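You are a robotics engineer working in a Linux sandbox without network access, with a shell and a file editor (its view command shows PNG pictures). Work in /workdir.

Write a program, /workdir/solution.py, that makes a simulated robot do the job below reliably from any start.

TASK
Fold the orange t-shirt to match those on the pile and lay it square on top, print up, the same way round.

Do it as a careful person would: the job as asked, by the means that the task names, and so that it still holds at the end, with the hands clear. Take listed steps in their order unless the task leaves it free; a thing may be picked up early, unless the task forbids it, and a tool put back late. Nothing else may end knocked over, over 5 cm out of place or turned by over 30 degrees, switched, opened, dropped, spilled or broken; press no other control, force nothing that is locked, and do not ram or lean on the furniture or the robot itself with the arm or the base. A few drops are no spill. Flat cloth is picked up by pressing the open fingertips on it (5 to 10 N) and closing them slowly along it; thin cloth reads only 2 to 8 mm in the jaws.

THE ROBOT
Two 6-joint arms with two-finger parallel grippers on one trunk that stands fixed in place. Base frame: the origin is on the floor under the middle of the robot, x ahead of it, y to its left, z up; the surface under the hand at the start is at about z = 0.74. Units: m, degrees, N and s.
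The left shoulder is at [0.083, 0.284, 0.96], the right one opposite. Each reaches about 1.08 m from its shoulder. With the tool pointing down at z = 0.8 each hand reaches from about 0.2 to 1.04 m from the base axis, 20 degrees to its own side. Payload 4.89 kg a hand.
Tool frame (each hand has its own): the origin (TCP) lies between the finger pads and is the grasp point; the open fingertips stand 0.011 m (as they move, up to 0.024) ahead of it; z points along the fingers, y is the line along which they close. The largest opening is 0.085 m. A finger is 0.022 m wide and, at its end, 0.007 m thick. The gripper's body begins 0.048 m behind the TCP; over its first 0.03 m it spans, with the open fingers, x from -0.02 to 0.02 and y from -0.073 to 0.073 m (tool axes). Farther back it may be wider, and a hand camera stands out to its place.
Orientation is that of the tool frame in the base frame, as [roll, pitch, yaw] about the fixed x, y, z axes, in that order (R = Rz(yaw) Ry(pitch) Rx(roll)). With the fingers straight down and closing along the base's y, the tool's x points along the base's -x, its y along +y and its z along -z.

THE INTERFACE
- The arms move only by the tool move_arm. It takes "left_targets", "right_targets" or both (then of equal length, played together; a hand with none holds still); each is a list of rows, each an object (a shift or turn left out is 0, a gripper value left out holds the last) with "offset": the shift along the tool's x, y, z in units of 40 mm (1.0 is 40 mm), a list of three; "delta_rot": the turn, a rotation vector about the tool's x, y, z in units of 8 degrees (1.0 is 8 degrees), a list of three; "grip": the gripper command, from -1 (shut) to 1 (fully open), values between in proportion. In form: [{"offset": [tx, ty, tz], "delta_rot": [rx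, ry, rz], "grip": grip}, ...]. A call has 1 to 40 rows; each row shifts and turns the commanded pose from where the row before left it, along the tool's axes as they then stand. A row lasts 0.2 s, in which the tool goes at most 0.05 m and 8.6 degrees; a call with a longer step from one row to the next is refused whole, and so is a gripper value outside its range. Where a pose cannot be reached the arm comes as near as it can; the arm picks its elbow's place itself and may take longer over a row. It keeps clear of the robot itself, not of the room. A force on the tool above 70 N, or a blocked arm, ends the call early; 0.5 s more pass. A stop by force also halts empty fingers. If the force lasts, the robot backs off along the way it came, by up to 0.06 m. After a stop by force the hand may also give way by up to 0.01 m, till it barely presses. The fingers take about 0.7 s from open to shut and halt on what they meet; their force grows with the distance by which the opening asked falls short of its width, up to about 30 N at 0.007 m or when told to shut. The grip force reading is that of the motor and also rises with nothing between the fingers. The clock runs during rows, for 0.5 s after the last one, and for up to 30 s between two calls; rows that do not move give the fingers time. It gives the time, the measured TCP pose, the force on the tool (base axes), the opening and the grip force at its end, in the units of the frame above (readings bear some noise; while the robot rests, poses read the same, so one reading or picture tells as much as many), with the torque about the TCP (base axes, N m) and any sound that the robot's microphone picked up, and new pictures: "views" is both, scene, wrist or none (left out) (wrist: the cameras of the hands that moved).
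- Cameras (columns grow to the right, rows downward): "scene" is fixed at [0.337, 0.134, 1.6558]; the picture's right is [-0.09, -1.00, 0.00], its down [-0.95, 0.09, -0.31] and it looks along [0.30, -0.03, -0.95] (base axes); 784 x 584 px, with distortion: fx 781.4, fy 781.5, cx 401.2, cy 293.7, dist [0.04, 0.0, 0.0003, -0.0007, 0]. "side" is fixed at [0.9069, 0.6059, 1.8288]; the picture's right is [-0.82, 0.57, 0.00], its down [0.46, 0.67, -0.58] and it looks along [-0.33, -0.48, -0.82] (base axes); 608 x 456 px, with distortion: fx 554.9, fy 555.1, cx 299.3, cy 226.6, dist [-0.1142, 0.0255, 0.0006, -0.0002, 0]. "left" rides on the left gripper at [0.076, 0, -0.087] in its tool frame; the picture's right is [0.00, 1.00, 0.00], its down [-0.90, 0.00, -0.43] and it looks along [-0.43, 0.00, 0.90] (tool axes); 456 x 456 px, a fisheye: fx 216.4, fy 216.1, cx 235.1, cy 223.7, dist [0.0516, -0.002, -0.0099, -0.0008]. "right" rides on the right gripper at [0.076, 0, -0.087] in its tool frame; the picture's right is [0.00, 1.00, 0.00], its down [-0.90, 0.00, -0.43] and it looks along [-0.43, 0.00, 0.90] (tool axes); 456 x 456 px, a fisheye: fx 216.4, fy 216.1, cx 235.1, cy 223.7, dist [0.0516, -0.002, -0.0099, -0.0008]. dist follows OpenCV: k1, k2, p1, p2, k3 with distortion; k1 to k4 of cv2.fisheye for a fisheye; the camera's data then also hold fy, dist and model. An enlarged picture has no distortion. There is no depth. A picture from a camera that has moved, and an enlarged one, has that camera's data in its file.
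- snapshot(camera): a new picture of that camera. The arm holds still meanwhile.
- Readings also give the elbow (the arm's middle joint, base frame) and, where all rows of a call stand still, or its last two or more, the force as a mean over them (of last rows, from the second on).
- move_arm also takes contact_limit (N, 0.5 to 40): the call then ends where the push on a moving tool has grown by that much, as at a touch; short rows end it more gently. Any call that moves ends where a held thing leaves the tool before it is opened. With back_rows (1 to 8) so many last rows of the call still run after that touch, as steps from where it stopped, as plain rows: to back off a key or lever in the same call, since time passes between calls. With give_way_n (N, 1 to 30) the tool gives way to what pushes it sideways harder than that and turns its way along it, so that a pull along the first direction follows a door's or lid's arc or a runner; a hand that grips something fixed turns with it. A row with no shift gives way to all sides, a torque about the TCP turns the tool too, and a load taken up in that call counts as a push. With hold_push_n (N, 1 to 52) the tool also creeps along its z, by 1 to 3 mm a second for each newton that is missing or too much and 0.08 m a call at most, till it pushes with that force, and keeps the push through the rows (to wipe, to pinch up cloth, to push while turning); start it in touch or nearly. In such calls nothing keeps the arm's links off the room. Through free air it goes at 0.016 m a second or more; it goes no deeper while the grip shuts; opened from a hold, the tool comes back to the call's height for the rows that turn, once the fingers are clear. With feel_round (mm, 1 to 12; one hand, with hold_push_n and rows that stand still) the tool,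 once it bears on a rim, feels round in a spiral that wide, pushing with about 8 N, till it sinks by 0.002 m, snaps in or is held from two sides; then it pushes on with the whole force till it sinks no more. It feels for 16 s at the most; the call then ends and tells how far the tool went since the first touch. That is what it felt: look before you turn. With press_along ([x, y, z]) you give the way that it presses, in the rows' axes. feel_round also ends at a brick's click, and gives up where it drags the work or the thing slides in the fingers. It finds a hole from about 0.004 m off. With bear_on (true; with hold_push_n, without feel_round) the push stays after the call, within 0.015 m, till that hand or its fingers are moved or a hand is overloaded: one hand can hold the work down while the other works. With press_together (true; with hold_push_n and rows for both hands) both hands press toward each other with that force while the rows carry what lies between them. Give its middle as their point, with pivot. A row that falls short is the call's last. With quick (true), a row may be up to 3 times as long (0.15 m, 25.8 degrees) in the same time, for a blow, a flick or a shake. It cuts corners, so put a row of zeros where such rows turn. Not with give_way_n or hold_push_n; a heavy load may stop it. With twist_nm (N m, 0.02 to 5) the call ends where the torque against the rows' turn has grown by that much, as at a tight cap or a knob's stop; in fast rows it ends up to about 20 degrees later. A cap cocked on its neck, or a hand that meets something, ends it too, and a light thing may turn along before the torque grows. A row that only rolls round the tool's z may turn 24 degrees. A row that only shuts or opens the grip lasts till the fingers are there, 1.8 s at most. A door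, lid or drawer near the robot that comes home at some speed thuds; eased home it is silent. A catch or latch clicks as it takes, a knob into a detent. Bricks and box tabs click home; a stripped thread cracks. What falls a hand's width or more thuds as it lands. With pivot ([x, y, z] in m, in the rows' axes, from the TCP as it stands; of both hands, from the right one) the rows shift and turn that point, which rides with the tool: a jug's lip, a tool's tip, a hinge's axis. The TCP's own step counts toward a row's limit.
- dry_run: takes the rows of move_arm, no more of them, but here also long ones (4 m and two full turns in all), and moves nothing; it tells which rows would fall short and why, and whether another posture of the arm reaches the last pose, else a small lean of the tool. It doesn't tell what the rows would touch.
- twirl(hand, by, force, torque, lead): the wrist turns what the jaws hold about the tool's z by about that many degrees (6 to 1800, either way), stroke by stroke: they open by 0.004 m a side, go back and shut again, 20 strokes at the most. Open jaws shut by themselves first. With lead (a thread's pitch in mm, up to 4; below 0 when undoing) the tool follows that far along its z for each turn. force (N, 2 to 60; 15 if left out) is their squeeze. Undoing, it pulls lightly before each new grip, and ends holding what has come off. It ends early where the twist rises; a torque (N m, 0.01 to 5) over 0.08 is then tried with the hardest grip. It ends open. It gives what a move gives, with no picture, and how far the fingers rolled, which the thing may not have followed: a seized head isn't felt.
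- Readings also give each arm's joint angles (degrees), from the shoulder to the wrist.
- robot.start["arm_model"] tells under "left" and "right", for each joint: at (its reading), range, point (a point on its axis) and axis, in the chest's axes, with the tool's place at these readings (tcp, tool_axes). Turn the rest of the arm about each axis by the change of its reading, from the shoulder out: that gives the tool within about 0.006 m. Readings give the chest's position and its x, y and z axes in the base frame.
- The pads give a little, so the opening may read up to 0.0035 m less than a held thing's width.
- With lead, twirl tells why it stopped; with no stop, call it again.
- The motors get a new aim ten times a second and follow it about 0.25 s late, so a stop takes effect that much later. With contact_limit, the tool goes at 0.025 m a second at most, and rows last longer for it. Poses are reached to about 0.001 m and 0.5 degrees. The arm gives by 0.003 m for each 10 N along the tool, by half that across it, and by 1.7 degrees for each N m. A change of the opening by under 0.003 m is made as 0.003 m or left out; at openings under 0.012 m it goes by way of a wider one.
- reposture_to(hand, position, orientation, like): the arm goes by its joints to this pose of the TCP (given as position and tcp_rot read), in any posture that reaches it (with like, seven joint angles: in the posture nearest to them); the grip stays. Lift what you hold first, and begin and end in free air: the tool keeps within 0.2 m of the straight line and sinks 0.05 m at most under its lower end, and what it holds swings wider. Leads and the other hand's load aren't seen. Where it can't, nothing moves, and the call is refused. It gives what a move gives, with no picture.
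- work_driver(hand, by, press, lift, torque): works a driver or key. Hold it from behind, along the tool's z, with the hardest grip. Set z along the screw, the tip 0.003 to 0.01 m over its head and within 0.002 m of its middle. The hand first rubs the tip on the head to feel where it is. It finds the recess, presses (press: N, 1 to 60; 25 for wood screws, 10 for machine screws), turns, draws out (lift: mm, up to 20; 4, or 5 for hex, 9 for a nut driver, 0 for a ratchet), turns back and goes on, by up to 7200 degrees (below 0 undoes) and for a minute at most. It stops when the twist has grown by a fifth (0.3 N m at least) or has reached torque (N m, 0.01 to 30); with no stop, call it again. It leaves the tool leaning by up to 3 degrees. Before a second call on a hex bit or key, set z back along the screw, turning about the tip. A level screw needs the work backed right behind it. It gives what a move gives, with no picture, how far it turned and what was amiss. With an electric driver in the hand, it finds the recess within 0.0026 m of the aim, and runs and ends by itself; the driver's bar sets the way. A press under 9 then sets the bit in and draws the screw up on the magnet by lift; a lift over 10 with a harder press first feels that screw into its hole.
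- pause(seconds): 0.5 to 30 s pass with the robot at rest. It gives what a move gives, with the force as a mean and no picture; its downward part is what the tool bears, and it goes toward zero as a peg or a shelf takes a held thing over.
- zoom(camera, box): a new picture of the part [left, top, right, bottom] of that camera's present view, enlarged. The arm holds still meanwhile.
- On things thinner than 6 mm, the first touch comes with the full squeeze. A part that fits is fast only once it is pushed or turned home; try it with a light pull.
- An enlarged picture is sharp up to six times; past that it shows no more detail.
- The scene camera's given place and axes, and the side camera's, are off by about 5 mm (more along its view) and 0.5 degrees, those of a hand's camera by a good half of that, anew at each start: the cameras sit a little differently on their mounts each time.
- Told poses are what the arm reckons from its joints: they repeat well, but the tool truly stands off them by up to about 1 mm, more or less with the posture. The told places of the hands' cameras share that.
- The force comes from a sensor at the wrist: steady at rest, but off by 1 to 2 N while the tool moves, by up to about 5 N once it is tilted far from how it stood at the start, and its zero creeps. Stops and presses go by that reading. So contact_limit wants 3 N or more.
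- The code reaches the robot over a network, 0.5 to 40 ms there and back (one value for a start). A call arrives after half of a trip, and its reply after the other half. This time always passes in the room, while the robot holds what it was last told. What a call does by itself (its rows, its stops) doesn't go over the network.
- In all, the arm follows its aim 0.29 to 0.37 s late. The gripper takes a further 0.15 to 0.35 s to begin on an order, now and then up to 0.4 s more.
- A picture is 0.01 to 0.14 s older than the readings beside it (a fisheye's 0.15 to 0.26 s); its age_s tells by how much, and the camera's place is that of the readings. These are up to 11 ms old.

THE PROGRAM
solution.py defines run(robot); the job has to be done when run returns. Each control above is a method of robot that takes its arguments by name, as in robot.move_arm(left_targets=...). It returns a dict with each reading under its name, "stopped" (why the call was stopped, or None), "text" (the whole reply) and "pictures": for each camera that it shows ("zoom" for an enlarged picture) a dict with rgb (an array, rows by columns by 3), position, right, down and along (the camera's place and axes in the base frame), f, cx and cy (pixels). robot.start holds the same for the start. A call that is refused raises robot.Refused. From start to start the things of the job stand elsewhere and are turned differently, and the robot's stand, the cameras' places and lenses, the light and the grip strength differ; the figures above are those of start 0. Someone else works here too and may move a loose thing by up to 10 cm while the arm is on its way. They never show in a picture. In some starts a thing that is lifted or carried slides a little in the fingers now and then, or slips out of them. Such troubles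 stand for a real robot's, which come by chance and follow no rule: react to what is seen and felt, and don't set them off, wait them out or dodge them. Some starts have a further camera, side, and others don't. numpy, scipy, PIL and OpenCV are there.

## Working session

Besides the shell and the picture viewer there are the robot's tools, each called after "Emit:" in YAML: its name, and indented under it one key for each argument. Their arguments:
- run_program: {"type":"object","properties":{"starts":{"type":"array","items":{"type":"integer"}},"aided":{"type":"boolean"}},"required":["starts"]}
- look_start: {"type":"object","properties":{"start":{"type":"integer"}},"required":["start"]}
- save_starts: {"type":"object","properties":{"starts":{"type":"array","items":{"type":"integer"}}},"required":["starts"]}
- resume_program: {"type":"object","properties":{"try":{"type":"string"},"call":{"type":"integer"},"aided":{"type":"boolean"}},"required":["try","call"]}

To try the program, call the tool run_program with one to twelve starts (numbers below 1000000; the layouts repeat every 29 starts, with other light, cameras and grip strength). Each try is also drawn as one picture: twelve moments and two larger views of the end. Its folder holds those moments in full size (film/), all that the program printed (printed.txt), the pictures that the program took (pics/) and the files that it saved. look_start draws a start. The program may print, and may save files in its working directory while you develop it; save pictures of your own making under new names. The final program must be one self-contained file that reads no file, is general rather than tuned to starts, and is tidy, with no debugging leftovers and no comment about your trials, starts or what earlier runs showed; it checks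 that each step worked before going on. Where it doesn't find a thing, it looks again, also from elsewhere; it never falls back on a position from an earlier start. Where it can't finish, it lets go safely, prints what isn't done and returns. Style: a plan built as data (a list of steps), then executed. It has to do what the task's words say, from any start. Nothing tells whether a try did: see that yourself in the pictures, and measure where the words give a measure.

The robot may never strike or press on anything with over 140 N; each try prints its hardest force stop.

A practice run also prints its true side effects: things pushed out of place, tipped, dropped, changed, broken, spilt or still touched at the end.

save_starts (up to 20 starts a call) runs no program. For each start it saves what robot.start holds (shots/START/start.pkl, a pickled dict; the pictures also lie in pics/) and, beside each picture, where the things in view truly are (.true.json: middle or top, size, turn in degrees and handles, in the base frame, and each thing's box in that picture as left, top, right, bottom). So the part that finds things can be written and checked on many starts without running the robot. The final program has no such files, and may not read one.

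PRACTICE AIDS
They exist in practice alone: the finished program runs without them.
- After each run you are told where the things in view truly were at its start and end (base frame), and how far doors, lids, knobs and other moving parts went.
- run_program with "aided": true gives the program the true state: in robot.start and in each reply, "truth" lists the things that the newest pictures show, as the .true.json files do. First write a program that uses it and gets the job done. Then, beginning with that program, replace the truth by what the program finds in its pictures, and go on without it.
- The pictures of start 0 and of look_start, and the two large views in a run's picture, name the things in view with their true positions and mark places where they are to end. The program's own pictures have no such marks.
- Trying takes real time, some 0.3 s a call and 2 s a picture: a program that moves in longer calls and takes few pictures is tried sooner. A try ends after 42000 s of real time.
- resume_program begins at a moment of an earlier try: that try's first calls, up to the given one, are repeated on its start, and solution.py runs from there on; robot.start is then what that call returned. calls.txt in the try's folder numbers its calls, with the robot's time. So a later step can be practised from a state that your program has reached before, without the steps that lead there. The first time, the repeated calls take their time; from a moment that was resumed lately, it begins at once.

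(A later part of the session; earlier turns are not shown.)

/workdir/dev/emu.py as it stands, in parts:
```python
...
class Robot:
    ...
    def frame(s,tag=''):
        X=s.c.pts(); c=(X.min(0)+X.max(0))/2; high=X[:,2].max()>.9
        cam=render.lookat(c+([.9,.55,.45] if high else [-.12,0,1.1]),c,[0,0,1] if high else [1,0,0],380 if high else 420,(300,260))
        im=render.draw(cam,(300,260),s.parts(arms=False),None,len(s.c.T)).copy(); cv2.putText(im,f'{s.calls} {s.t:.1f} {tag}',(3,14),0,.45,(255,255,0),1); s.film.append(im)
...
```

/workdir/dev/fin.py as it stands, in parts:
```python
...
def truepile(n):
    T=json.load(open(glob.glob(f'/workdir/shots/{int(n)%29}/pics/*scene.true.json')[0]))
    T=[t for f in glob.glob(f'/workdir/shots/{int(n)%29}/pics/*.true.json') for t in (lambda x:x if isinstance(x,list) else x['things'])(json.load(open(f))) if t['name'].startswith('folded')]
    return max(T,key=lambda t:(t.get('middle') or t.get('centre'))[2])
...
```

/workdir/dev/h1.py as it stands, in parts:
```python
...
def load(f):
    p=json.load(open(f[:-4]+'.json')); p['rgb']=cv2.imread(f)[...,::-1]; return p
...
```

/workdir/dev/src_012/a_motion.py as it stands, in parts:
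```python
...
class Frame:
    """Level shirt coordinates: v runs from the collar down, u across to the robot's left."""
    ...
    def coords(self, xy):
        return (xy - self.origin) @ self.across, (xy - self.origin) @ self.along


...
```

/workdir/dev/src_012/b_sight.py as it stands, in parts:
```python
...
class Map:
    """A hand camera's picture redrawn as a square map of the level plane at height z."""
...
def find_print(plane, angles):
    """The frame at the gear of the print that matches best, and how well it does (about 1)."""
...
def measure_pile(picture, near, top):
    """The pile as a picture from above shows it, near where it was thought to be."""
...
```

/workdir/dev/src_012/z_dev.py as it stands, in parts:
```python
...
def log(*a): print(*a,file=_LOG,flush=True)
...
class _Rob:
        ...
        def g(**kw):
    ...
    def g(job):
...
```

```bash
cd /workdir; python3 - <<'E'
import glob,re,collections
C=collections.Counter()
for d in sorted(glob.glob('runs/01*_start*')):
    L=open(d+'/log.txt').read().split('\n'); hist={'L':[],'R':[]}; step=''
    for l in L:
        if l.startswith('=='): step=l[3:]
        for h,p,x,f in re.findall(r'([LR]) (\[[^\]]*\]) F\[[^\]]*\] w(-?[\d.]+)/(-?\d+)',l):
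            x=float(x); f=int(f)
            if x<10: hist[h].append((x,f,step,l.split()[0]))
            elif hist[h]:
                H=hist[h]; hist[h]=[]
                if len(H)>1:
                    C[(round(H[1][0]),'weak' if H[1][1]<8 else 'mid' if H[1][1]<19 else 'full')]+=1
                    if H[1][1]<8 or H[-1][0]<.5 or H[1][0]-H[-1][0]>1.2: print(d[5:],h,H[0][2],H[0][3],' '.join(f'{a}/{b}' for a,b,*_ in H))
print(sorted(C.items()))
E
```

```text
010_start0 R open_sleeves #36 4.4/9 0.0/24
010_start0 L take_tip #49 4.4/9 3.6/7 3.6/6 3.6/6 3.6/6 3.6/6 3.6/7 3.6/7
010_start0 R take_opposite_tip #58 4.1/5 3.6/4 4.1/5 4.1/4
010_start0 R lay_flat #67 4.4/5 4.1/4 3.6/3 3.6/3
010_start13 R take_tip #31 3.2/6 3.2/4 3.2/4 3.2/5 3.2/4 3.2/4 3.6/7 3.2/5
010_start13 L open_sleeves #58 4.4/9 0.0/17
010_start16 R lay_flat #37 3.6/8 3.6/6 3.3/7 3.3/6
010_start16 L fold_sleeves #63 3.9/5 3.9/5
010_start16 R fold_corners #72 3.6/6 3.6/6
010_start21 L take_opposite_tip #19 4.8/6 4.4/5 4.8/6 4.8/5
010_start21 R take_tip #10 3.2/4 2.7/3 2.7/4 2.7/3 2.7/3 3.2/4 3.6/4 3.2/4
010_start21 L take_opposite_tip #40 4.4/7 4.1/6 4.1/6 3.6/14 3.2/21
010_start21 R take_tip #31 3.6/4 3.2/4 3.2/4 3.2/4 3.2/3 3.2/4 3.2/5 4.1/6 3.2/4
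010_start21 R take_tip #53 4.1/7 3.6/6 3.6/7 3.6/6 3.6/6 3.6/6 3.6/6 3.6/6
010_start24 L take_tip #10 3.7/5 3.3/5 3.3/5 3.3/5 3.3/4 4.4/7 4.1/6
010_start24 L find_shoulders #27 4.4/6 4.1/5 4.1/5 4.4/6 4.1/5
010_start24 R find_shoulders #27 4.1/6 4.1/4 3.7/4 4.1/4 3.7/4
010_start24 L lay_flat #37 4.4/6 4.1/5 4.1/5 3.7/5
010_start24 R lay_flat #37 3.3/8 3.0/7 3.0/8 3.0/7
010_start24 L open_sleeves #46 5.6/4 4.8/3
010_start24 R fold_sleeves #60 4.1/5 3.7/4
010_start24 L fold_corners #69 5.2/6 5.2/5
010_start24 R fold_hem #78 6.3/8 5.9/7
010_start26 L take_tip #10 4.0/4 3.6/3 3.6/3 3.6/4 3.6/4 3.6/3 4.0/4 3.6/4
010_start26 R take_opposite_tip #18 4.0/4 3.6/4 3.6/3 4.0/5 4.0/4
010_start26 L lay_flat #28 4.4/7 3.6/4 3.6/4 3.2/4
010_start26 R take_opposite_tip #57 4.0/6 4.0/6 4.0/6 4.0/6
010_start28 R find_shoulders #28 3.5/6 3.5/6 3.5/6 3.8/7 3.5/6
010_start4 L lay_flat #49 4.0/8 4.0/7 4.0/7 4.0/7
010_start4 R lay_flat #49 4.0/7 4.0/7 4.0/7 4.0/6
010_start4 L lay_flat #59 4.8/8 4.5/7 4.5/7 4.5/6
010_start5 R take_opposite_tip #18 4.8/4 4.8/3 5.3/4 4.8/3
010_start5 R take_opposite_tip #60 5.3/5 4.8/4 5.3/5 5.3/5
010_start9 R take_opposite_tip #18 4.3/8 4.1/6 4.1/8 4.1/8
010_start9 L lay_flat #27 3.6/6 3.6/6 3.6/6 3.6/6
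010_start9 R lay_flat #27 3.6/6 3.6/5 3.6/5 3.6/5
010_start9 L lay_flat #37 3.1/4 3.1/3 3.1/3 3.1/4
010_start9 R lay_flat #47 3.6/4 3.1/3 2.4/33 2.4/33
010_start9 R open_sleeves #56 3.1/7 3.1/6
010_start9 L fold_sleeves #63 4.8/6 4.8/6
010_start9 L fold_corners #72 5.3/5 4.8/3
010_start9 R fold_corners #72 4.1/5 4.1/5
011_start0 R take_opposite_tip #18 4.8/3 4.4/3 4.8/4 4.4/4
011_start0 L take_tip #10 3.2/7 3.2/7 3.2/8 3.2/7 3.2/7 3.6/8 3.2/8 3.2/7 3.6/9 3.2/8
011_start0 L pull_straight #75 4.4/6 4.4/5 4.4/5
011_start0 R pull_straight #75 6.0/7 5.6/5 5.6/6
011_start0 L pull_straight #91 4.4/6 4.1/6 4.1/6
011_start13 R take_tip #32 3.6/7 3.6/7 3.6/6 3.6/6 3.2/6 3.2/6 3.6/7 3.6/6 3.2/6 3.6/7 3.6/6
011_start13 R pull_straight #66 5.2/9 4.4/6 4.4/6
011_start13 R fold_sleeves #77 4.0/6 4.0/4
011_start13 L even_sides #86 4.0/6 4.0/5
011_start13 R take_bundle #104 6.8/10 5.6/6 5.6/5 5.6/6 5.6/7
011_start16 R take_opposite_tip #18 3.9/7 3.9/6 3.9/7 3.9/7
011_start16 L take_tip #10 3.6/7 3.6/7 3.6/8 3.6/7 3.6/7 3.6/7 3.6/7 3.6/8 3.6/8 3.6/7
011_start16 R spread #27 3.6/8 3.3/6 3.6/7 3.3/7
011_start16 R pull_straight #43 3.9/7 3.9/7 3.9/7
011_start16 L pull_straight #59 4.8/6 4.8/5 4.8/4
011_start19 R take_tip #10 3.2/7 3.2/7 3.2/6 3.2/8 3.2/7 3.7/8 3.2/7 3.2/6 3.7/8 3.2/7
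011_start19 L pull_straight #75 4.4/6 3.9/5 3.9/6
011_start21 L take_opposite_tip #19 4.1/6 4.1/5 4.1/6 4.1/6
011_start21 R take_tip #10 3.2/5 3.2/5 2.7/5 2.7/5 2.7/5 2.7/4 3.6/6 3.2/5 2.7/4 3.6/6 3.2/5
011_start21 L pull_straight #44 4.4/5 4.4/4
011_start21 R pull_straight #58 4.4/4 4.4/4 4.4/4
011_start21 L pull_straight #74 4.4/6 4.4/5 4.4/5
011_start21 R pull_straight #74 4.1/6 4.1/6 4.1/6
011_start21 L pull_straight #90 5.3/3 4.8/3 4.8/2
011_start21 R pull_straight #90 5.3/4 4.4/2 4.4/2
011_start24 R take_opposite_tip #40 4.1/7 3.7/7 4.1/7 3.7/7
011_start24 R spread #49 4.1/4 3.7/3 4.4/4 4.1/3
011_start24 L pull_straight #65 4.4/7 4.4/6
011_start26 R take_opposite_tip #18 4.0/3 4.0/3 4.0/4 4.0/3
011_start26 L take_tip #10 3.6/4 3.6/4 3.6/4 3.6/4 3.6/4 4.0/6 3.6/4 3.6/4 4.0/6 3.6/4
011_start26 L pull_straight #43 4.8/5 4.4/5 4.8/4
011_start26 R pull_straight #43 4.8/3 4.8/3 4.8/4
011_start26 L pull_straight #59 5.6/5 4.8/4 5.2/4
011_start26 R pull_straight #59 4.4/6 4.0/6 4.0/6
011_start26 L pull_straight #75 5.6/4 5.2/4 5.2/4
011_start26 R pull_straight #75 6.0/8 4.8/4 4.8/3
011_start28 R spread #28 3.2/7 3.2/7 3.5/8 3.2/8
011_start28 L pull_straight #76 4.8/5 4.5/4 4.5/5
011_start4 R pull_straight #65 5.1/6 4.8/4 4.8/4
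011_start4 L fold_hem #94 5.6/6 5.1/4
011_start5 R spread #27 3.2/4 3.2/3 3.6/4 3.2/4
011_start5 L pull_straight #43 4.8/5 4.8/5 4.8/5
011_start5 L pull_straight #59 5.3/5 4.8/4 4.8/4
011_start5 L pull_straight #91 6.7/6 6.1/5 6.3/5
011_start5 R pull_straight #91 4.8/8 4.4/7 4.4/8
011_start6 L pull_straight #44 3.7/6 3.1/5 3.1/5
011_start6 L pull_straight #76 4.1/6 4.1/5 4.1/6
011_start9 R spread #27 4.1/6 4.1/6 4.1/7 4.1/5
011_start9 L pull_straight #43 4.3/8 4.1/7
011_start9 R pull_straight #43 4.8/5 4.8/5
011_start9 L pull_straight #57 4.3/6 4.3/6 4.3/6
011_start9 R pull_straight #57 4.8/5 4.8/5 4.8/5
011_start9 L pull_straight #89 4.3/5 4.3/4 4.3/4
012_start0 R take_opposite_tip #18 3.6/6 3.2/5 3.6/6 3.6/5
012_start0 L fold_hem #74 5.6/7 4.4/5
012_start0 L take_bundle #84 6.8/11 6.0/9 4.8/30 4.4/29 4.4/30
012_start13 L fold_sleeves #59 4.4/8 4.4/7
012_start13 L even_sides #72 5.2/6 5.2/4
012_start16 L take_tip #10 3.6/6 3.6/5 3.6/6 3.6/5 3.6/6 3.6/6 3.6/5 3.6/5
012_start16 R pull_straight #34 4.5/6 3.9/5 4.5/6 4.5/5
012_start16 L even_sides #62 4.5/7 4.5/7
012_start19 L spread #28 3.7/7 3.2/6 3.2/6 3.2/6
012_start19 R take_tip #10 3.2/6 3.2/5 3.2/6 3.2/6 3.2/5 3.2/6 3.2/6 3.2/6 3.2/6 3.2/6
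012_start21 R take_tip #10 3.6/4 3.2/4 3.2/4 2.7/3 2.7/3 2.7/3 2.7/3 2.7/3
012_start21 L pull_straight #34 5.3/5 4.8/3 4.8/3
012_start21 R pull_straight #34 4.8/3 4.4/3 4.4/3
012_start24 R take_opposite_tip #18 5.2/5 4.8/4 4.8/4 4.8/4
012_start24 R spread #28 3.7/4 3.3/3 4.1/5 3.3/4
012_start24 L take_tip #10 3.3/4 3.3/4 3.3/4 3.3/4 3.3/4 3.3/4 3.3/4 3.3/4 3.3/5 3.3/5
012_start24 R fold_sleeves #58 2.2/5 2.2/5
012_start24 R even_sides #71 4.4/8 4.4/7
012_start24 R fold_hem #80 8.5/6 7.0/3
012_start26 L take_tip #10 3.6/4 3.6/4 3.6/4 3.6/4 3.6/3 3.6/4 3.6/3
012_start26 L pull_straight #33 4.8/6 4.8/6 4.8/6 4.8/6
012_start26 L fold_sleeves #48 5.2/7 4.4/6
012_start26 R fold_hem #74 7.2/6 6.8/6
012_start4 L take_tip #10 3.2/6 2.9/4 2.9/4 2.9/4 2.9/4 2.9/4 2.9/5
012_start4 L fold_sleeves #46 5.6/9 5.1/7
012_start4 R fold_sleeves #46 4.8/6 4.5/5
012_start5 R take_opposite_tip #18 5.3/5 4.8/5 2.7/1 0.0/20
012_start5 R lay_out #48 3.6/7 3.6/7 4.0/7 3.6/7
012_start5 L fold_sleeves #78 7.1/8 6.3/6
012_start5 R fold_hem #104 8.4/6 7.1/3
012_start9 R take_opposite_tip #18 4.1/6 4.1/5 4.1/6 4.1/5
012_start9 L pull_straight #33 4.3/6 4.1/5 4.1/5
012_start9 L pull_straight #49 4.8/6 4.3/5 4.3/5 4.3/5
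012_start9 L fold_sleeves #64 4.8/7 4.3/5
012_start9 R fold_sleeves #64 5.5/6 5.3/5
012_start9 R even_sides #77 4.3/7 4.1/7
[((0, 'full'), 1), ((0, 'mid'), 1), ((2, 'full'), 31), ((2, 'mid'), 2), ((2, 'weak'), 1), ((3, 'full'), 47), ((3, 'mid'), 22), ((3, 'weak'), 22), ((4, 'full'), 80), ((4, 'mid'), 54), ((4, 'weak'), 72), ((5, 'full'), 9), ((5, 'mid'), 3), ((5, 'weak'), 25), ((6, 'full'), 1), ((6, 'mid'), 2), ((6, 'weak'), 5), ((7, 'full'), 2), ((7, 'mid'), 5), ((7, 'weak'), 3), ((8, 'mid'), 2), ((9, 'full'), 1)]
```

```bash
cd /workdir; grep -h -A1 "area" runs/012_start*/log.txt | grep -B1 "misfit\|fit" | grep area | awk '{print $4}' | sort | uniq -c | tail -12 | tr '\n' ' '; echo
python3 - <<'E'
import sys,re,glob; sys.path.insert(0,'/workdir/dev'); sys.argv=['x','0','1','1']
from fin import *
for d in sorted(glob.glob('/workdir/runs/012_start*')):
    n=d.split('start')[1]; t=truepile(n); fr=Frame(np.array(t['centre'][:2]),t['yaw']-90); L=open(d+'/log.txt').read()
    p=load(sorted(glob.glob(d+'/pics/005_*t.png'))[0]); pl=measure_pile(p,fr,.797); g,_=find_print(Map(p,fr.origin,.13,.797,.001),fr.angle+np.arange(-4,4.1,1))
    print(n,'centre',np.round(fr.coords(pl.frame.origin),3),'size %.3f %.3f'%(pl.width,pl.length),'ang %.1f'%((pl.frame.angle-fr.angle+180)%360-180),'gear',np.round(fr.coords(g.origin),3))
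E
grep -h "w[0-9]\.[0-9]/" runs/012_start{4,19,26,9}/log.txt | grep "n=2" | tail -0; for n in 4 19 26; do sed -n '/== take_bundle/,/== stack/p' runs/012_start$n/log.txt | grep "n=2" | cut -c1-150; done; sed -n 1,60p dev/emu.py | cut -c1-220
```

```text
     26 0.0000       1 0.0012 
#78 [3154] t=136.9 n=2 L [0.647, 0.247, 0.773] F[1.0, -1.0, 6.0] w2.9/33 R [0.589, 0.094, 0.773] F[-0.0, -0.0, 5.0] w2.4/29 
#92 [4165] t=174.7 n=2 L [0.616, -0.104, 0.774] F[0.0, -0.0, 8.0] w6.0/22 R [0.675, -0.256, 0.772] F[0.0, 0.0, 5.0] w2.3/9 
#84 [3613] t=149.2 n=2 L [0.64, 0.315, 0.772] F[-1.0, 1.0, 6.0] w2.0/28 R [0.582, 0.146, 0.774] F[2.0, 1.0, 6.0] w2.0/28 
"""Offline stand-in for the robot: own cloth, own renderer."""
import sys; sys.path.insert(0,'/workdir/dev')
import numpy as np, cv2, pickle, copy, time, os
from scipy.spatial.transform import Rotation as Rot
import kin, render, lay
from cloth import *
HANDS=('left','right'); DT=0.01
EDGE={0:.396,1:.186,2:.499,3:.447,4:.34,5:.356,6:.19,7:.548,8:.448,9:.351,10:.496,11:.446,13:.19,14:.498,15:.497,16:.349,18:.445,19:.186,21:.244,22:.193,23:.19,24:.35,25:.502,26:.29,27:.2,28:.40}
def ext(w): return np.interp(w,[0,.02,.04,.06,.085],[.0242,.0243,.0228,.019,.011])
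def Rz(a): return Rot.from_euler('z',a,degrees=True).as_matrix()
class Refused(Exception): pass
class Robot:
    Refused=Refused
    def __init__(s,n,seed=0,aided=False,params=None,heap=None,slip=0.0):
        s.rng=np.random.default_rng(seed*100+n); s.aided=aided; s.n=n; s.slip=slip
        st=pickle.load(open(f'/workdir/shots/{n}/start.pkl','rb')); tee,pl,_=lay.layout(n); s.pl=pl
        pc=np.array(pl[-1]['centre']); hc=tee['centre']
        x0=EDGE.get(n,0.2 if pc[1]>0 else max(0.2,min(hc[0],pc[0])-0.24)); yc=pc[1]-np.sign(pc[1])*0.36
        s.tab=(x0,x0+.75,yc-.7,yc+.7); s.room=render.room(s.tab)
        s.params=params or {}; s.c=c=Cloth(**s.params)
        c.set_box(0,np.array([x0+.375,yc,.641]),np.eye(3),np.array([.375,.7,.1]),c.mut); c.set_box(2,np.array([.6,0,-.5]),np.eye(3),np.array([3,3,.5]),.5); c.nb=3
        s.put_pile(np.zeros(2))
        if heap is not None:
            X=np.load(f'/workdir/dev/heaps/{heap}.npy'); tip=X[c.corners[3]]; want=np.array(tee['own_corners'][3])-hc
            X=X@Rz(np.degrees(np.arctan2(want[1],want[0])-np.arctan2(tip[1],tip[0]))).T+[hc[0],hc[1],0]; c.x[:,:3]=X-ORG
        s.cam={k:{a:b for a,b in p.items() if a!='rgb'} for k,p in st['pictures'].items()}; s.size={k:p['rgb'].shape[1::-1] for k,p in st['pictures'].items()}
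        s.err={k:(s.rng.normal(0,.0015,3),Rot.from_rotvec(s.rng.normal(0,.003,3)).as_matrix()) for k in s.cam}
        s.cmd={h:(np.array(st[h+'_position']),Rot.from_euler('xyz',st[h+'_tcp_rot'],degrees=True)) for h in HANDS}
        s.p={h:s.cmd[h][0].copy() for h in HANDS}; s.R={h:s.cmd[h][1].as_matrix() for h in HANDS}
        s.w={h:.085 for h in HANDS}; s.wc=dict(s.w); s.held={h:None for h in HANDS}; s.closing={h:False for h in HANDS}; s.F={h:np.zeros(3) for h in HANDS}
        s.t=0; s.calm=99; s.calls=0; s.film=[]; s.warned=set(); s.awake=0; s.longest=0; s.notes=[]; s.filmdt=None; s.model=st['arm_model']
        s.start=s.reply(None,list(s.cam)); s.start['arm_model']=s.model
    def put_pile(s,d):
        for p in s.pl: p['centre']=[p['centre'][0]+d[0],p['centre'][1]+d[1],p['centre'][2]]
        p=s.pl[-1]; s.pilemesh=render.pile([(q['centre'],q['yaw']) for q in s.pl])
        s.c.set_box(1,np.array([*p['centre'][:2],.75]),Rz(p['yaw']),np.array([.106,.121,.053]),0.6)
    def warn(s,key,msg):
        if (key,s.calls) not in s.warned: s.warned.add((key,s.calls)); s.notes.append(msg); print(f'  !! call {s.calls} t={s.t:.1f} {msg}')
    def parts(s,own=None,arms=True):
        P=[render.shirt(s.c),s.room,s.pilemesh]
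        for h in HANDS:
            P+=render.hand(s.p[h],s.R[h],s.w[h],ext(s.w[h]))
            if arms:
                caps=kin.ik(h,s.p[h],s.R[h])[2]
                for a,b,r in caps[:4] if h==own else caps[:6]+caps[8:]: P+=render.rod(a,b,r,'grey')
        return P
    def camera(s,k):
        c=dict(s.cam[k])
        if k in HANDS:
            R=s.R[k]; c.update(position=s.p[k]+R@[.076,0,-.087],right=R@[0,1,0],down=R@[-.9038,0,-.4279],along=R@[-.4279,0,.9038])
        return c
    def shoot(s,k,c,size):
        d,E=s.err[k]; true={**c,'position':c['position']+d,**{a:E@c[a] for a in ('right','down','along')}}
        return {**c,'rgb':render.draw(true,size,s.parts(k),s.rng,len(s.c.T))}
    def truth(s):
        X=s.c.pts().astype(float)
        return [dict(name='orange t-shirt',centre=((X.min(0)+X.max(0))/2).round(3).tolist(),own_corners=X[s.c.corners].round(3).tolist(),neck=X[s.c.neck].round(3).tolist(),top_z=round(X[:,2].max(),3),lies_open=0)]+s.pl[:
    def reply(s,stopped,cams=()):
        d=dict(stopped=stopped,text='',time=s.t,pictures={k:s.shoot(k,s.camera(k),s.size[k]) for k in cams})
        for h in HANDS:Traceback (most recent call last):
  File "<stdin>", line 5, in <module>
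IndexError: list index out of range
```

```bash
cd /workdir && wc -l src/*.py && cat src/a_motion.py
```

```text
  301 src/a_motion.py
  237 src/b_sight.py
  422 src/c_job.py
   11 src/emuflat.py
   23 src/v1.py
   76 src/z_dev.py
 1070 total
"""Fold the loose t-shirt like those on the pile and lay it square on top of them.

The shirt is hung from a tip, spread, laid flat with its print down, folded at the
sides and at the hem, and turned over onto the pile. PLAN, at the end, lists the steps.
Units are metres and degrees, in the base frame.
"""
from dataclasses import dataclass
from typing import Callable, NamedTuple, Optional

import cv2
import numpy as np
from scipy import ndimage
from scipy.spatial.transform import Rotation

HANDS = ("left", "right")
SIDE = {"left": 1, "right": -1}
OTHER = {"left": "right", "right": "left"}
TABLE_Z = 0.74


class Setback(Exception):
    """A step didn't work. `resume` names the step to go on from, if not the usual one."""

    def __init__(self, what, resume=None):
        super().__init__(what)
        self.resume = resume


def unit(vector):
    return np.asarray(vector, float) / np.linalg.norm(vector)


def heading(direction):
    return np.degrees(np.arctan2(direction[1], direction[0]))


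def direction_of(angle):
    return np.array([np.cos(np.radians(angle)), np.sin(np.radians(angle))])


@dataclass(frozen=True)
class Frame:
    """Level shirt coordinates: v runs from the collar down, u across to the robot's left."""

    origin: np.ndarray
    angle: float

    @property
    def along(self):
        return direction_of(self.angle)

    @property
    def across(self):
        return direction_of(self.angle + np.copysign(90, self.along[0]))

    def at(self, u, v):
        return self.origin + np.multiply.outer(u, self.across) + np.multiply.outer(v, self.along)

    def coords(self, xy):
        return (xy - self.origin) @ self.across, (xy - self.origin) @ self.along


# ---------------------------------------------------------------- the arms

FULL_OPENING = 0.085
CAMERA_IN_TOOL = np.array([0.076, 0, -0.087])
MAX_STRETCH = 0.806     # of upper arm and forearm together, with a little to spare
MAX_LEAN = 80
ROW_SHIFT, ROW_TURN = 0.048, 8.4
ROWS_PER_CALL = 16


class Goal(NamedTuple):
    """Where a hand is to be at the end of a leg; what is None stays as it is."""

    position: Optional[np.ndarray] = None
    rotation: Optional[Rotation] = None
    opening: Optional[float] = None


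def arm_base(hand):
    return np.array([0.06, SIDE[hand] * 0.42, 0.96])


def in_reach(hand, position, rotation):
    fingers = rotation.apply([0, 0, 1])
    wrist = position - 0.242 * fingers - arm_base(hand)
    offset = np.degrees(np.arcsin(min(1, 0.134 / np.hypot(*wrist[:2]))))
    out = np.append(direction_of(heading(wrist) + SIDE[hand] * offset), 0)
    forearm_end = wrist - 0.0997 * unit(np.cross(fingers, [-out[1], out[0], 0]))
    return np.hypot(forearm_end @ out, forearm_end[2]) <= MAX_STRETCH


def pointing_down(yaw):
    return Rotation.from_euler("xyz", [180, 0, 180 + yaw], degrees=True)


def leaned(rotation, angle, towards):
    """The rotation, turned so that the fingers point `angle` towards a level direction."""
    axis = np.array([towards[1], -towards[0], 0])
    return Rotation.from_rotvec(np.radians(angle) * axis) * rotation


def closing_yaw(direction, near=0.0):
    """The yaw that shuts the jaws along a level line: of the two, the one nearer to `near`."""
    return (heading(direction) - near) % 180 - 90 + near


def fingertip(opening):
    """How far the fingertips stand ahead of the TCP."""
    return np.interp(opening, [0, 0.02, 0.04, 0.06, 0.085], [0.0242, 0.0243, 0.0228, 0.019, 0.011])


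def lowest_part(rotation, opening):
    """How far the hand reaches down below its TCP."""
    corners = np.array([[0.011, opening / 2 + 0.007, fingertip(opening)], [0.02, 0.073, -0.048]])
    up = rotation.inv().apply([0, 0, 1])
    return np.max(corners[:, :2] @ np.abs(up[:2]) - corners[:, 2] * up[2])


def holding(hand, xy, z, rotation, floor=TABLE_Z):
    """The goal that has the fingertips at a place, leaning out as far as the reach asks."""
    outward = unit(xy - arm_base(hand)[:2])
    for lean in range(0, MAX_LEAN + 1, 2):
        turned = leaned(rotation, lean, outward)
        position = np.append(xy, z) - turned.apply([0, 0, fingertip(0)])
        position[2] = max(position[2], floor + 0.003 + lowest_part(turned, 0.03))
        if in_reach(hand, position, turned):
            return Goal(position, turned)
    return None


def parked(hand):
    return Goal(np.array([0.45, SIDE[hand] * 0.52, 1.15]), pointing_down(0), FULL_OPENING)


def viewing(hand, xy, height):
    """The goal that has the hand's camera over a place, leaning out as far as the reach asks."""
    outward = unit(xy - arm_base(hand)[:2])
    for lean in range(0, MAX_LEAN + 1, 3):
        tilt = leaned(Rotation.identity(), lean, outward)
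        rotation = tilt * pointing_down(0)
        position = np.append(xy, TABLE_Z) + tilt.apply([0, 0, height]) - rotation.apply(CAMERA_IN_TOOL)
        if in_reach(hand, position, rotation):
            return Goal(position, rotation, FULL_OPENING)
    return None


class Arms:
    """Moves the hands through goals in the base frame."""

    def __init__(self, robot):
        self.robot = robot
        self.reading = robot.start
        self.aim = {hand: self.measured(hand) for hand in HANDS}

    def measured(self, hand):
        rotation = Rotation.from_euler("xyz", self.reading[hand + "_tcp_rot"], degrees=True)
        return Goal(np.array(self.reading[hand + "_position"], float), rotation)

    def tip(self, hand):
        return self.aim[hand].position + self.aim[hand].rotation.apply([0, 0, fingertip(0)])

    def opening(self, hand):
        return self.reading[hand + "_gripper_width"]

    def shifted(self, hand, shift):
        return Goal(self.aim[hand].position + shift)

    def raised(self, hand, height):
        """A goal that much higher, drawn back along the fingers where the reach asks."""
        position, rotation, _ = self.aim[hand]
        position = position + [0, 0, height]
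        inward = unit(arm_base(hand) - position) * [1, 1, 0]
        for _ in range(30):
            if in_reach(hand, position, rotation):
                break
            position = position + 0.005 * inward
        return Goal(position)

    def rows(self, legs):
        """Each hand's rows for the legs, and the goals at which they end."""
        hands = [hand for hand in HANDS if any(hand in leg for leg in legs)]
        rows = {hand: [] for hand in hands}
        now = {hand: self.aim[hand] for hand in hands}
        for leg in legs:
            moves, count = {}, leg.get("rows", 1)
            for hand in hands:
                goal = leg.get(hand, Goal())
                if goal is None:
                    raise Setback(f"the {hand} hand can't reach where it has to go")
                start, turned, _ = now[hand]
                shift = np.zeros(3) if goal.position is None else goal.position - start
                turn = Rotation.identity() if goal.rotation is None else turned.inv() * goal.rotation
                moves[hand] = shift, turn.as_rotvec(), goal.opening
                size = max(np.linalg.norm(shift) / ROW_SHIFT, np.degrees(turn.magnitude()) / ROW_TURN)
                count = max(count, int(np.ceil(size / leg.get("pace", 1) - 1e-6)))
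            for hand, (shift, turn, opening) in moves.items():
                start, turned, _ = now[hand]
                for _ in range(count):
                    row = {"offset": (turned.inv().apply(shift) / count / 0.04).tolist(),
                           "delta_rot": (np.degrees(turn) / count / 8).tolist()}
                    if opening is not None:
                        row["grip"] = 2 * opening / FULL_OPENING - 1
                    rows[hand].append(row)
                    turned = turned * Rotation.from_rotvec(turn / count)
                now[hand] = Goal(start + shift, turned)
        return rows, now

    def move(self, *legs, **options):
        """Play legs, each {hand: Goal}, with "rows" (at least so many) and "pace" (up to 3).

        Tells whether a contact_limit ended the move; any other stop is a setback.
        """
        rows, ends = self.rows(legs)
        if any(leg.get("pace", 1) > 1 for leg in legs):
            options["quick"] = True
        count = len(next(iter(rows.values())))
        size = int(np.ceil(count / np.ceil(count / ROWS_PER_CALL)))
        for first in range(0, count, size):
            targets = {hand + "_targets": rows[hand][first:first + size] for hand in rows}
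            try:
                self.reading = self.robot.move_arm(**targets, **options)
                stop = self.reading["stopped"]
            except self.robot.Refused as refusal:
                self.reading = self.robot.pause(seconds=0.5)
                stop = f"a move was refused: {refusal}"
            if stop:
                self.aim.update({hand: self.measured(hand) for hand in rows})
                if "contact_limit" in options and "force" in stop:
                    return True
                raise Setback(stop)
        for hand, end in ends.items():
            in_the_air = end.position[2] > TABLE_Z + 0.1
            self.aim[hand] = end._replace(position=self.measured(hand).position) if in_the_air else end
        return False

    def check_grip(self, hands):
        empty = [hand for hand in hands if self.opening(hand) < 0.0004]
        if empty:
            raise Setback(f"no cloth in the {' and the '.join(empty)} hand")

    def park(self, hands=HANDS):
        """Take the hands up and out to their sides, open."""
        self.move({hand: self.raised(hand, max(0, 0.92 - self.tip(hand)[2])) for hand in hands},
                  {**{hand: parked(hand) for hand in hands}, "pace": 2})


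@dataclass
class Bite:
    """A pinch: where the jaws meet, the yaws that will do, and how much cloth lies there."""

    point: np.ndarray
    yaws: tuple
    opening: float = 0.035
    thickness: float = 0.0


def bite_goal(hand, bite):
    """The goal with both open fingertips on the cloth, leaning about their line if need be, and its yaw."""
    for lean in range(0, 43, 3):
        for yaw in bite.yaws:
            towards = direction_of(yaw)
            towards *= np.sign(towards @ (bite.point - arm_base(hand)[:2]))
            rotation = leaned(pointing_down(yaw), lean, towards)
            position = np.append(bite.point, 0) - rotation.apply([0, 0, fingertip(bite.opening)])
            position[2] = TABLE_Z + bite.thickness + lowest_part(rotation, bite.opening)
            if in_reach(hand, position + [0, 0, 0.01], rotation):
                return Goal(position, rotation, bite.opening), yaw
    raise Setback(f"the cloth lies out of the {hand} hand's reach")


def pinch(arms, bites):
    """Press the open fingertips on the cloth and shut them along it. Gives the hands' yaws."""
    goals, yaws = {}, {}
    for hand, bite in bites.items():
        goals[hand], yaws[hand] = bite_goal(hand, bite)

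    def above(height):
        return {hand: goal._replace(position=goal.position - goal.rotation.apply([0, 0, height]))
                for hand, goal in goals.items()}

    arms.move({**above(0.11), "pace": 2})
    arms.move(above(0.015), goals, {hand: Goal() for hand in goals},
              {hand: Goal(opening=0.013 + 2 * bites[hand].thickness) for hand in goals})
    grown = {hand: fingertip(0) - fingertip(bite.opening) for hand, bite in bites.items()}
    arms.move({hand: arms.shifted(hand, [0, 0, grown[hand] + 0.0005])._replace(opening=0) for hand in goals},
              {hand: Goal(opening=0) for hand in goals})
    arms.check_grip(goals)
    return yaws


def let_go(arms, hands, onward=None):
    """Open the jaws and draw them up out of the cloth, first stroking the pinched edge down `onward`."""
    if onward is None:
        legs = [{hand: Goal(opening=0.035) for hand in hands}]
    else:
        legs = [{hand: Goal(opening=0.022) for hand in hands}, {hand: Goal() for hand in hands},
                {hand: arms.shifted(hand, np.append(0.04 * onward, 0.002)) for hand in hands}]
    arms.move(*legs)
    arms.move({hand: arms.raised(hand, 0.09)._replace(opening=0.035) for hand in hands})
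```

```bash
cd /workdir && cat src/b_sight.py
```

```text
# ---------------------------------------------------------------- the pictures

# Half the outline of the flat shirt, as (u, v) from the middle between the neck's ends.
NECK, SHOULDER = (0.053, 0.0), (0.147, 0.045)
CUFF_TOP, CUFF_LOW = (0.267, 0.122), (0.208, 0.213)
ARMPIT, HEM = (0.169, 0.190), (0.168, 0.468)
DIAGONAL = np.hypot(CUFF_TOP[0] + HEM[0], HEM[1] - CUFF_TOP[1])


def outline(*corners, spacing=0.01):
    """Points along a run of the shirt's edge and along its mirror image, as arrays u and v."""
    runs = [np.linspace(a, b, max(2, int(np.hypot(*np.subtract(a, b)) / spacing)), endpoint=False)
            for a, b in zip(corners, corners[1:])]
    u, v = np.vstack(runs).T
    return np.array([np.r_[u, -u], np.r_[v, v]])


COLLAR_EDGE = outline((0, 0.008), NECK, (0.11, 0.027))
SIDE_EDGE = outline((HEM[0], 0.25), (HEM[0], 0.44))
HEM_EDGE = outline((0.09, HEM[1]), (0, HEM[1]))
SLEEVE_EDGE = outline(SHOULDER, CUFF_TOP, CUFF_LOW, ARMPIT)
LOWER_EDGE = np.hstack([SIDE_EDGE, outline((0.15, HEM[1]), (0, HEM[1]))])


def one_side(edge, side):
    return edge[:, side * edge[0] > 0]


def project(picture, points):
    """Column and row of points in a hand camera's fisheye picture, and their angle off its axis."""
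    rays = points - np.asarray(picture["position"])
    x, y, z = (rays @ np.asarray(picture[axis]) for axis in ("right", "down", "along"))
    radius = np.hypot(x, y) + 1e-9
    angle = np.arctan2(radius, z)
    scale = angle * np.polyval([*picture["dist"][::-1], 1], angle ** 2) / radius
    return picture["f"] * x * scale + picture["cx"], picture["fy"] * y * scale + picture["cy"], angle


class Map:
    """A hand camera's picture redrawn as a square map of the level plane at height z."""

    def __init__(self, picture, middle, half, z, cell=0.002):
        self.picture, self.z, self.cell = picture, z, cell
        self.corner = np.asarray(middle, float) - half
        count = int(2 * half / cell)
        self.xy = self.corner + cell * np.indices((count, count)).transpose(1, 2, 0)
        column, row, angle = project(picture, np.dstack([self.xy, np.full((count, count), z)]))
        right, down = (column - picture["cx"]) / picture["f"], (row - picture["cy"]) / picture["f"]
        clear_of_fingers = (down < 0.11) | (down < 0.45) & (np.abs(right) < 0.27)
        self.seen = (angle < 1.02) & (row > 1) & clear_of_fingers
        image = cv2.GaussianBlur(np.asarray(picture["rgb"], np.float32), (0, 0), 0.6)
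        self.rgb = cv2.remap(image, column.astype(np.float32), row.astype(np.float32), cv2.INTER_LINEAR)
        red, green, blue = self.rgb.transpose(2, 0, 1)
        self.redness = (red - blue) / (red + green + blue + 20)
        self.orange = self.seen & (self.redness > 0.17) & (green > blue)

    def sample(self, layer, xy):
        cells = np.moveaxis((xy - self.corner) / self.cell, -1, 0)
        values = ndimage.map_coordinates(layer, cells.reshape(2, -1), output=float, order=1, mode="nearest")
        return values.reshape(cells.shape[1:])

    def inside(self, points):
        """The cells within the convex hull of some points."""
        hull = cv2.convexHull(np.round((points - self.corner) / self.cell)[:, ::-1].astype(np.int32))
        return cv2.fillConvexPoly(np.zeros(self.seen.shape, np.uint8), hull, 1) > 0

    def cover(self, xy, z):
        """The cells that a convex thing hides, from the map's plane up to height z."""
        camera = np.asarray(self.picture["position"])
        top = camera[:2] + (xy - camera[:2]) * (camera[2] - self.z) / (camera[2] - z)
        return self.inside(np.vstack([xy, top]))


class Patch:
    """The biggest patch of cloth in a map, among the allowed cells."""

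    def __init__(self, plane, allowed=True):
        self.plane = plane
        orange = ndimage.binary_opening(plane.orange & allowed)
        labels, count = ndimage.label(ndimage.binary_fill_holes(ndimage.binary_closing(orange, iterations=2)))
        sizes = np.bincount(labels.ravel())[1:] * plane.cell ** 2
        if count == 0 or sizes.max() < 0.008:
            raise Setback("the shirt isn't to be seen")
        self.mask = labels == sizes.argmax() + 1
        self.area = sizes.max()
        self.print_area = np.sum(ndimage.binary_erosion(self.mask, iterations=3) & ~orange) * plane.cell ** 2
        self.points = plane.xy[self.mask]
        self.middle = self.points.mean(axis=0)
        depth = ndimage.distance_transform_edt(self.mask) - ndimage.distance_transform_edt(~self.mask)
        self.depth_map = (depth - 0.5 * np.sign(depth)) * plane.cell

    def depth(self, xy):
        """How far points lie inside the cloth's edge; below zero outside it."""
        return self.plane.sample(self.depth_map, xy)

    def edge(self, near, outward, within=0.04):
        """Where the cloth ends on a line through a point; None if it doesn't end nearby."""
        line = near + np.outer(np.arange(-within, within, 0.001), outward)
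        inside = self.depth(line) > 0
        ends = np.flatnonzero(inside[:-1] & ~inside[1:])
        return line[ends[np.argmin(np.abs(ends - len(line) / 2))]] if len(ends) else None

    def tip(self, distances):
        """The tip where a measure of the cloth's points is greatest, and the way in from it."""
        point = self.points[distances > distances.max() - 0.003].mean(axis=0)
        nearby = self.points[np.linalg.norm(self.points - point, axis=1) < 0.05]
        return point, unit(nearby.mean(axis=0) - point)

    def fit(self, guess, edge, shift=0.06, turn=20):
        """The frame near a guess that lays the shirt's edge on the cloth's, and the mean misfit."""
        u, v = edge
        for _ in range(4):
            steps = np.linspace(-1, 1, 9)
            pivot = guess.at(0, v.mean())
            shifts = shift * np.dstack(np.meshgrid(steps, steps)).reshape(-1, 2)
            frames = [Frame(pivot - v.mean() * direction_of(angle), angle) for angle in guess.angle + turn * steps]
            points = np.array([frame.at(u, v) for frame in frames])[:, None] + shifts[None, :, None]
            misfit = np.minimum(np.abs(self.depth(points)), max(0.015, shift / 2)).mean(axis=2)
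            i, j = np.unravel_index(misfit.argmin(), misfit.shape)
            guess, shift, turn = Frame(frames[i].origin + shifts[j], frames[i].angle), shift / 3, turn / 3
        return guess, misfit.min()

    def misfit(self, frame, edge):
        """How far the cloth's edge lies from a piece of the shirt's, on average."""
        return np.abs(self.depth(frame.at(*edge))).mean()

    def sides(self, frame, v):
        """The least and the greatest u of the cloth at about v."""
        us, vs = frame.coords(self.points)
        us = us[np.abs(vs - v) < 0.006]
        if not len(us):
            raise Setback("the shirt is shorter than it should be")
        return us.min(), us.max()

    def ends(self, frame, u):
        """The least and the greatest v of the cloth at about u."""
        us, vs = frame.coords(self.points)
        vs = vs[np.abs(us - u) < 0.006]
        if not len(vs):
            raise Setback("the shirt is narrower than it should be")
        return vs.min(), vs.max()


def print_pattern(angle, cell):
    """How pale the chest is round the print's gear, with the text towards `angle`."""
    count = int(0.1 / cell)
    xy = cell * (np.indices((2 * count + 1,) * 2).transpose(1, 2, 0) - count)
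    u, v = Frame(np.zeros(2), angle).coords(xy)
    text = (np.abs(v - 0.052) < 0.008) & (np.abs(u) < 0.042) | (np.abs(v - 0.074) < 0.008) & (np.abs(u) < 0.061)
    pale = ndimage.gaussian_filter((np.hypot(u, v) < 0.034) + 0.6 * text, 0.003 / cell)
    chest = (np.abs(u) < 0.08) & (np.hypot(u, v) < 0.095)
    pale = (pale - pale[chest].mean()) * chest
    return (pale / np.sum(pale ** 2)).astype(np.float32)


def find_print(plane, angles):
    """The frame at the gear of the print that matches best, and how well it does (about 1)."""
    pale = np.where(plane.seen, np.clip(1 - plane.redness / 0.4, 0, 1), 1).astype(np.float32)
    ringed = ndimage.uniform_filter(plane.orange.astype(np.float32), int(0.15 / plane.cell)) > 0.5
    best = Frame(plane.corner, 0.0), 0.0
    for angle in angles:
        match = cv2.filter2D(pale, -1, print_pattern(angle, plane.cell)) * ringed
        if match.max() > best[1]:
            best = Frame(plane.xy[np.unravel_index(match.argmax(), match.shape)], angle), match.max()
    return best


@dataclass
class Pile:
    """The pile: the frame at its middle, its size and the height of its top."""

    frame: Frame
    width: float
    length: float
    top: float

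    def corners(self, margin=0.0):
        return self.frame.at(np.array([1, 1, -1, -1]) * (self.width / 2 + margin),
                             np.array([1, -1, -1, 1]) * (self.length / 2 + margin))

    def distance(self, xy):
        u, v = self.frame.coords(xy)
        return np.hypot(np.maximum(np.abs(u) - self.width / 2, 0), np.maximum(np.abs(v) - self.length / 2, 0))


def locate_pile(pictures):
    """The frame at the gear on the pile and its height, from the pictures of both hands."""
    guess = TABLE_Z + 0.06
    found = [find_print(Map(picture, (0.65, 0), 0.75, guess, 0.005), range(0, 360, 10)) for picture in pictures]
    (gear, match), seen_from = max(zip(found, pictures), key=lambda pair: pair[0][1])
    if match < 0.5:
        raise Setback("the pile isn't to be seen")
    spots = [find_print(Map(picture, gear.origin, 0.2, guess), gear.angle + np.arange(-8, 9, 4))[0].origin
             for picture in pictures]
    cameras = [np.asarray(picture["position"]) for picture in pictures]
    slopes = [(spot - camera[:2]) / (camera[2] - guess) for spot, camera in zip(spots, cameras)]
    apart = slopes[0] - slopes[1]
    rise = (spots[0] - spots[1]) @ apart / (apart @ apart)
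    return Frame(spots[0] - rise * slopes[0], gear.angle), guess + rise


def measure_pile(picture, near, top):
    """The pile as a picture from above shows it, near where it was thought to be."""
    gear, match = find_print(Map(picture, near.origin, 0.24, top), near.angle + np.arange(-30, 31, 3))
    if match < 0.5:
        raise Setback("the pile isn't where it was")
    gear, _ = find_print(Map(picture, gear.origin, 0.13, top, 0.001), gear.angle + np.arange(-3, 3.1, 1))
    plane = Map(picture, gear.origin, 0.2, top - 0.015)
    u, v = gear.coords(plane.xy)
    cloth = Patch(plane, (np.abs(u) < 0.14) & (np.abs(v) < 0.16))
    right, left = np.median([cloth.sides(gear, v) for v in np.linspace(-0.08, 0.04, 7)], axis=0)
    collar, fold = np.median([cloth.ends(gear, u) for u in np.linspace(-0.06, 0.06, 7)], axis=0)
    return Pile(Frame(gear.at((left + right) / 2, (collar + fold) / 2), gear.angle), left - right, fold - collar, top)


def find_table(pictures, on_it):
    """The table's least and greatest (x, y): the first long straight edges round a point on it."""
    cell = 0.004
    planes = [Map(picture, on_it, 1.2, TABLE_Z, cell) for picture in pictures]
    middle = len(planes[0].seen) // 2
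    bounds = np.array([on_it - 1.2, on_it + 1.2])
    for axis, width in ((0, 0.45), (1, 0.15)):
        band = slice(middle - int(width / cell), middle + int(width / cell))
        contrast = 0
        for plane in planes:
            bare = plane.seen & ~ndimage.binary_dilation(plane.orange, iterations=12)
            image = np.moveaxis(np.where(bare[..., None], np.log(plane.rgb + 10), np.nan), axis, 0)[:, band]
            step = np.ma.masked_invalid(np.roll(image, 1, axis=0) - np.roll(image, -1, axis=0))
            typical = np.abs(np.ma.median(step, axis=1).filled(0)) * (step.count(axis=1) > 30)
            contrast = np.maximum(contrast, typical.max(axis=1))
        for end, way in enumerate((-1, 1)):
            edges = np.flatnonzero(contrast[middle::way] > 0.1)
            if len(edges):
                bounds[end, axis] = on_it[axis] + way * (edges[0] + 1) * cell
    return bounds
```

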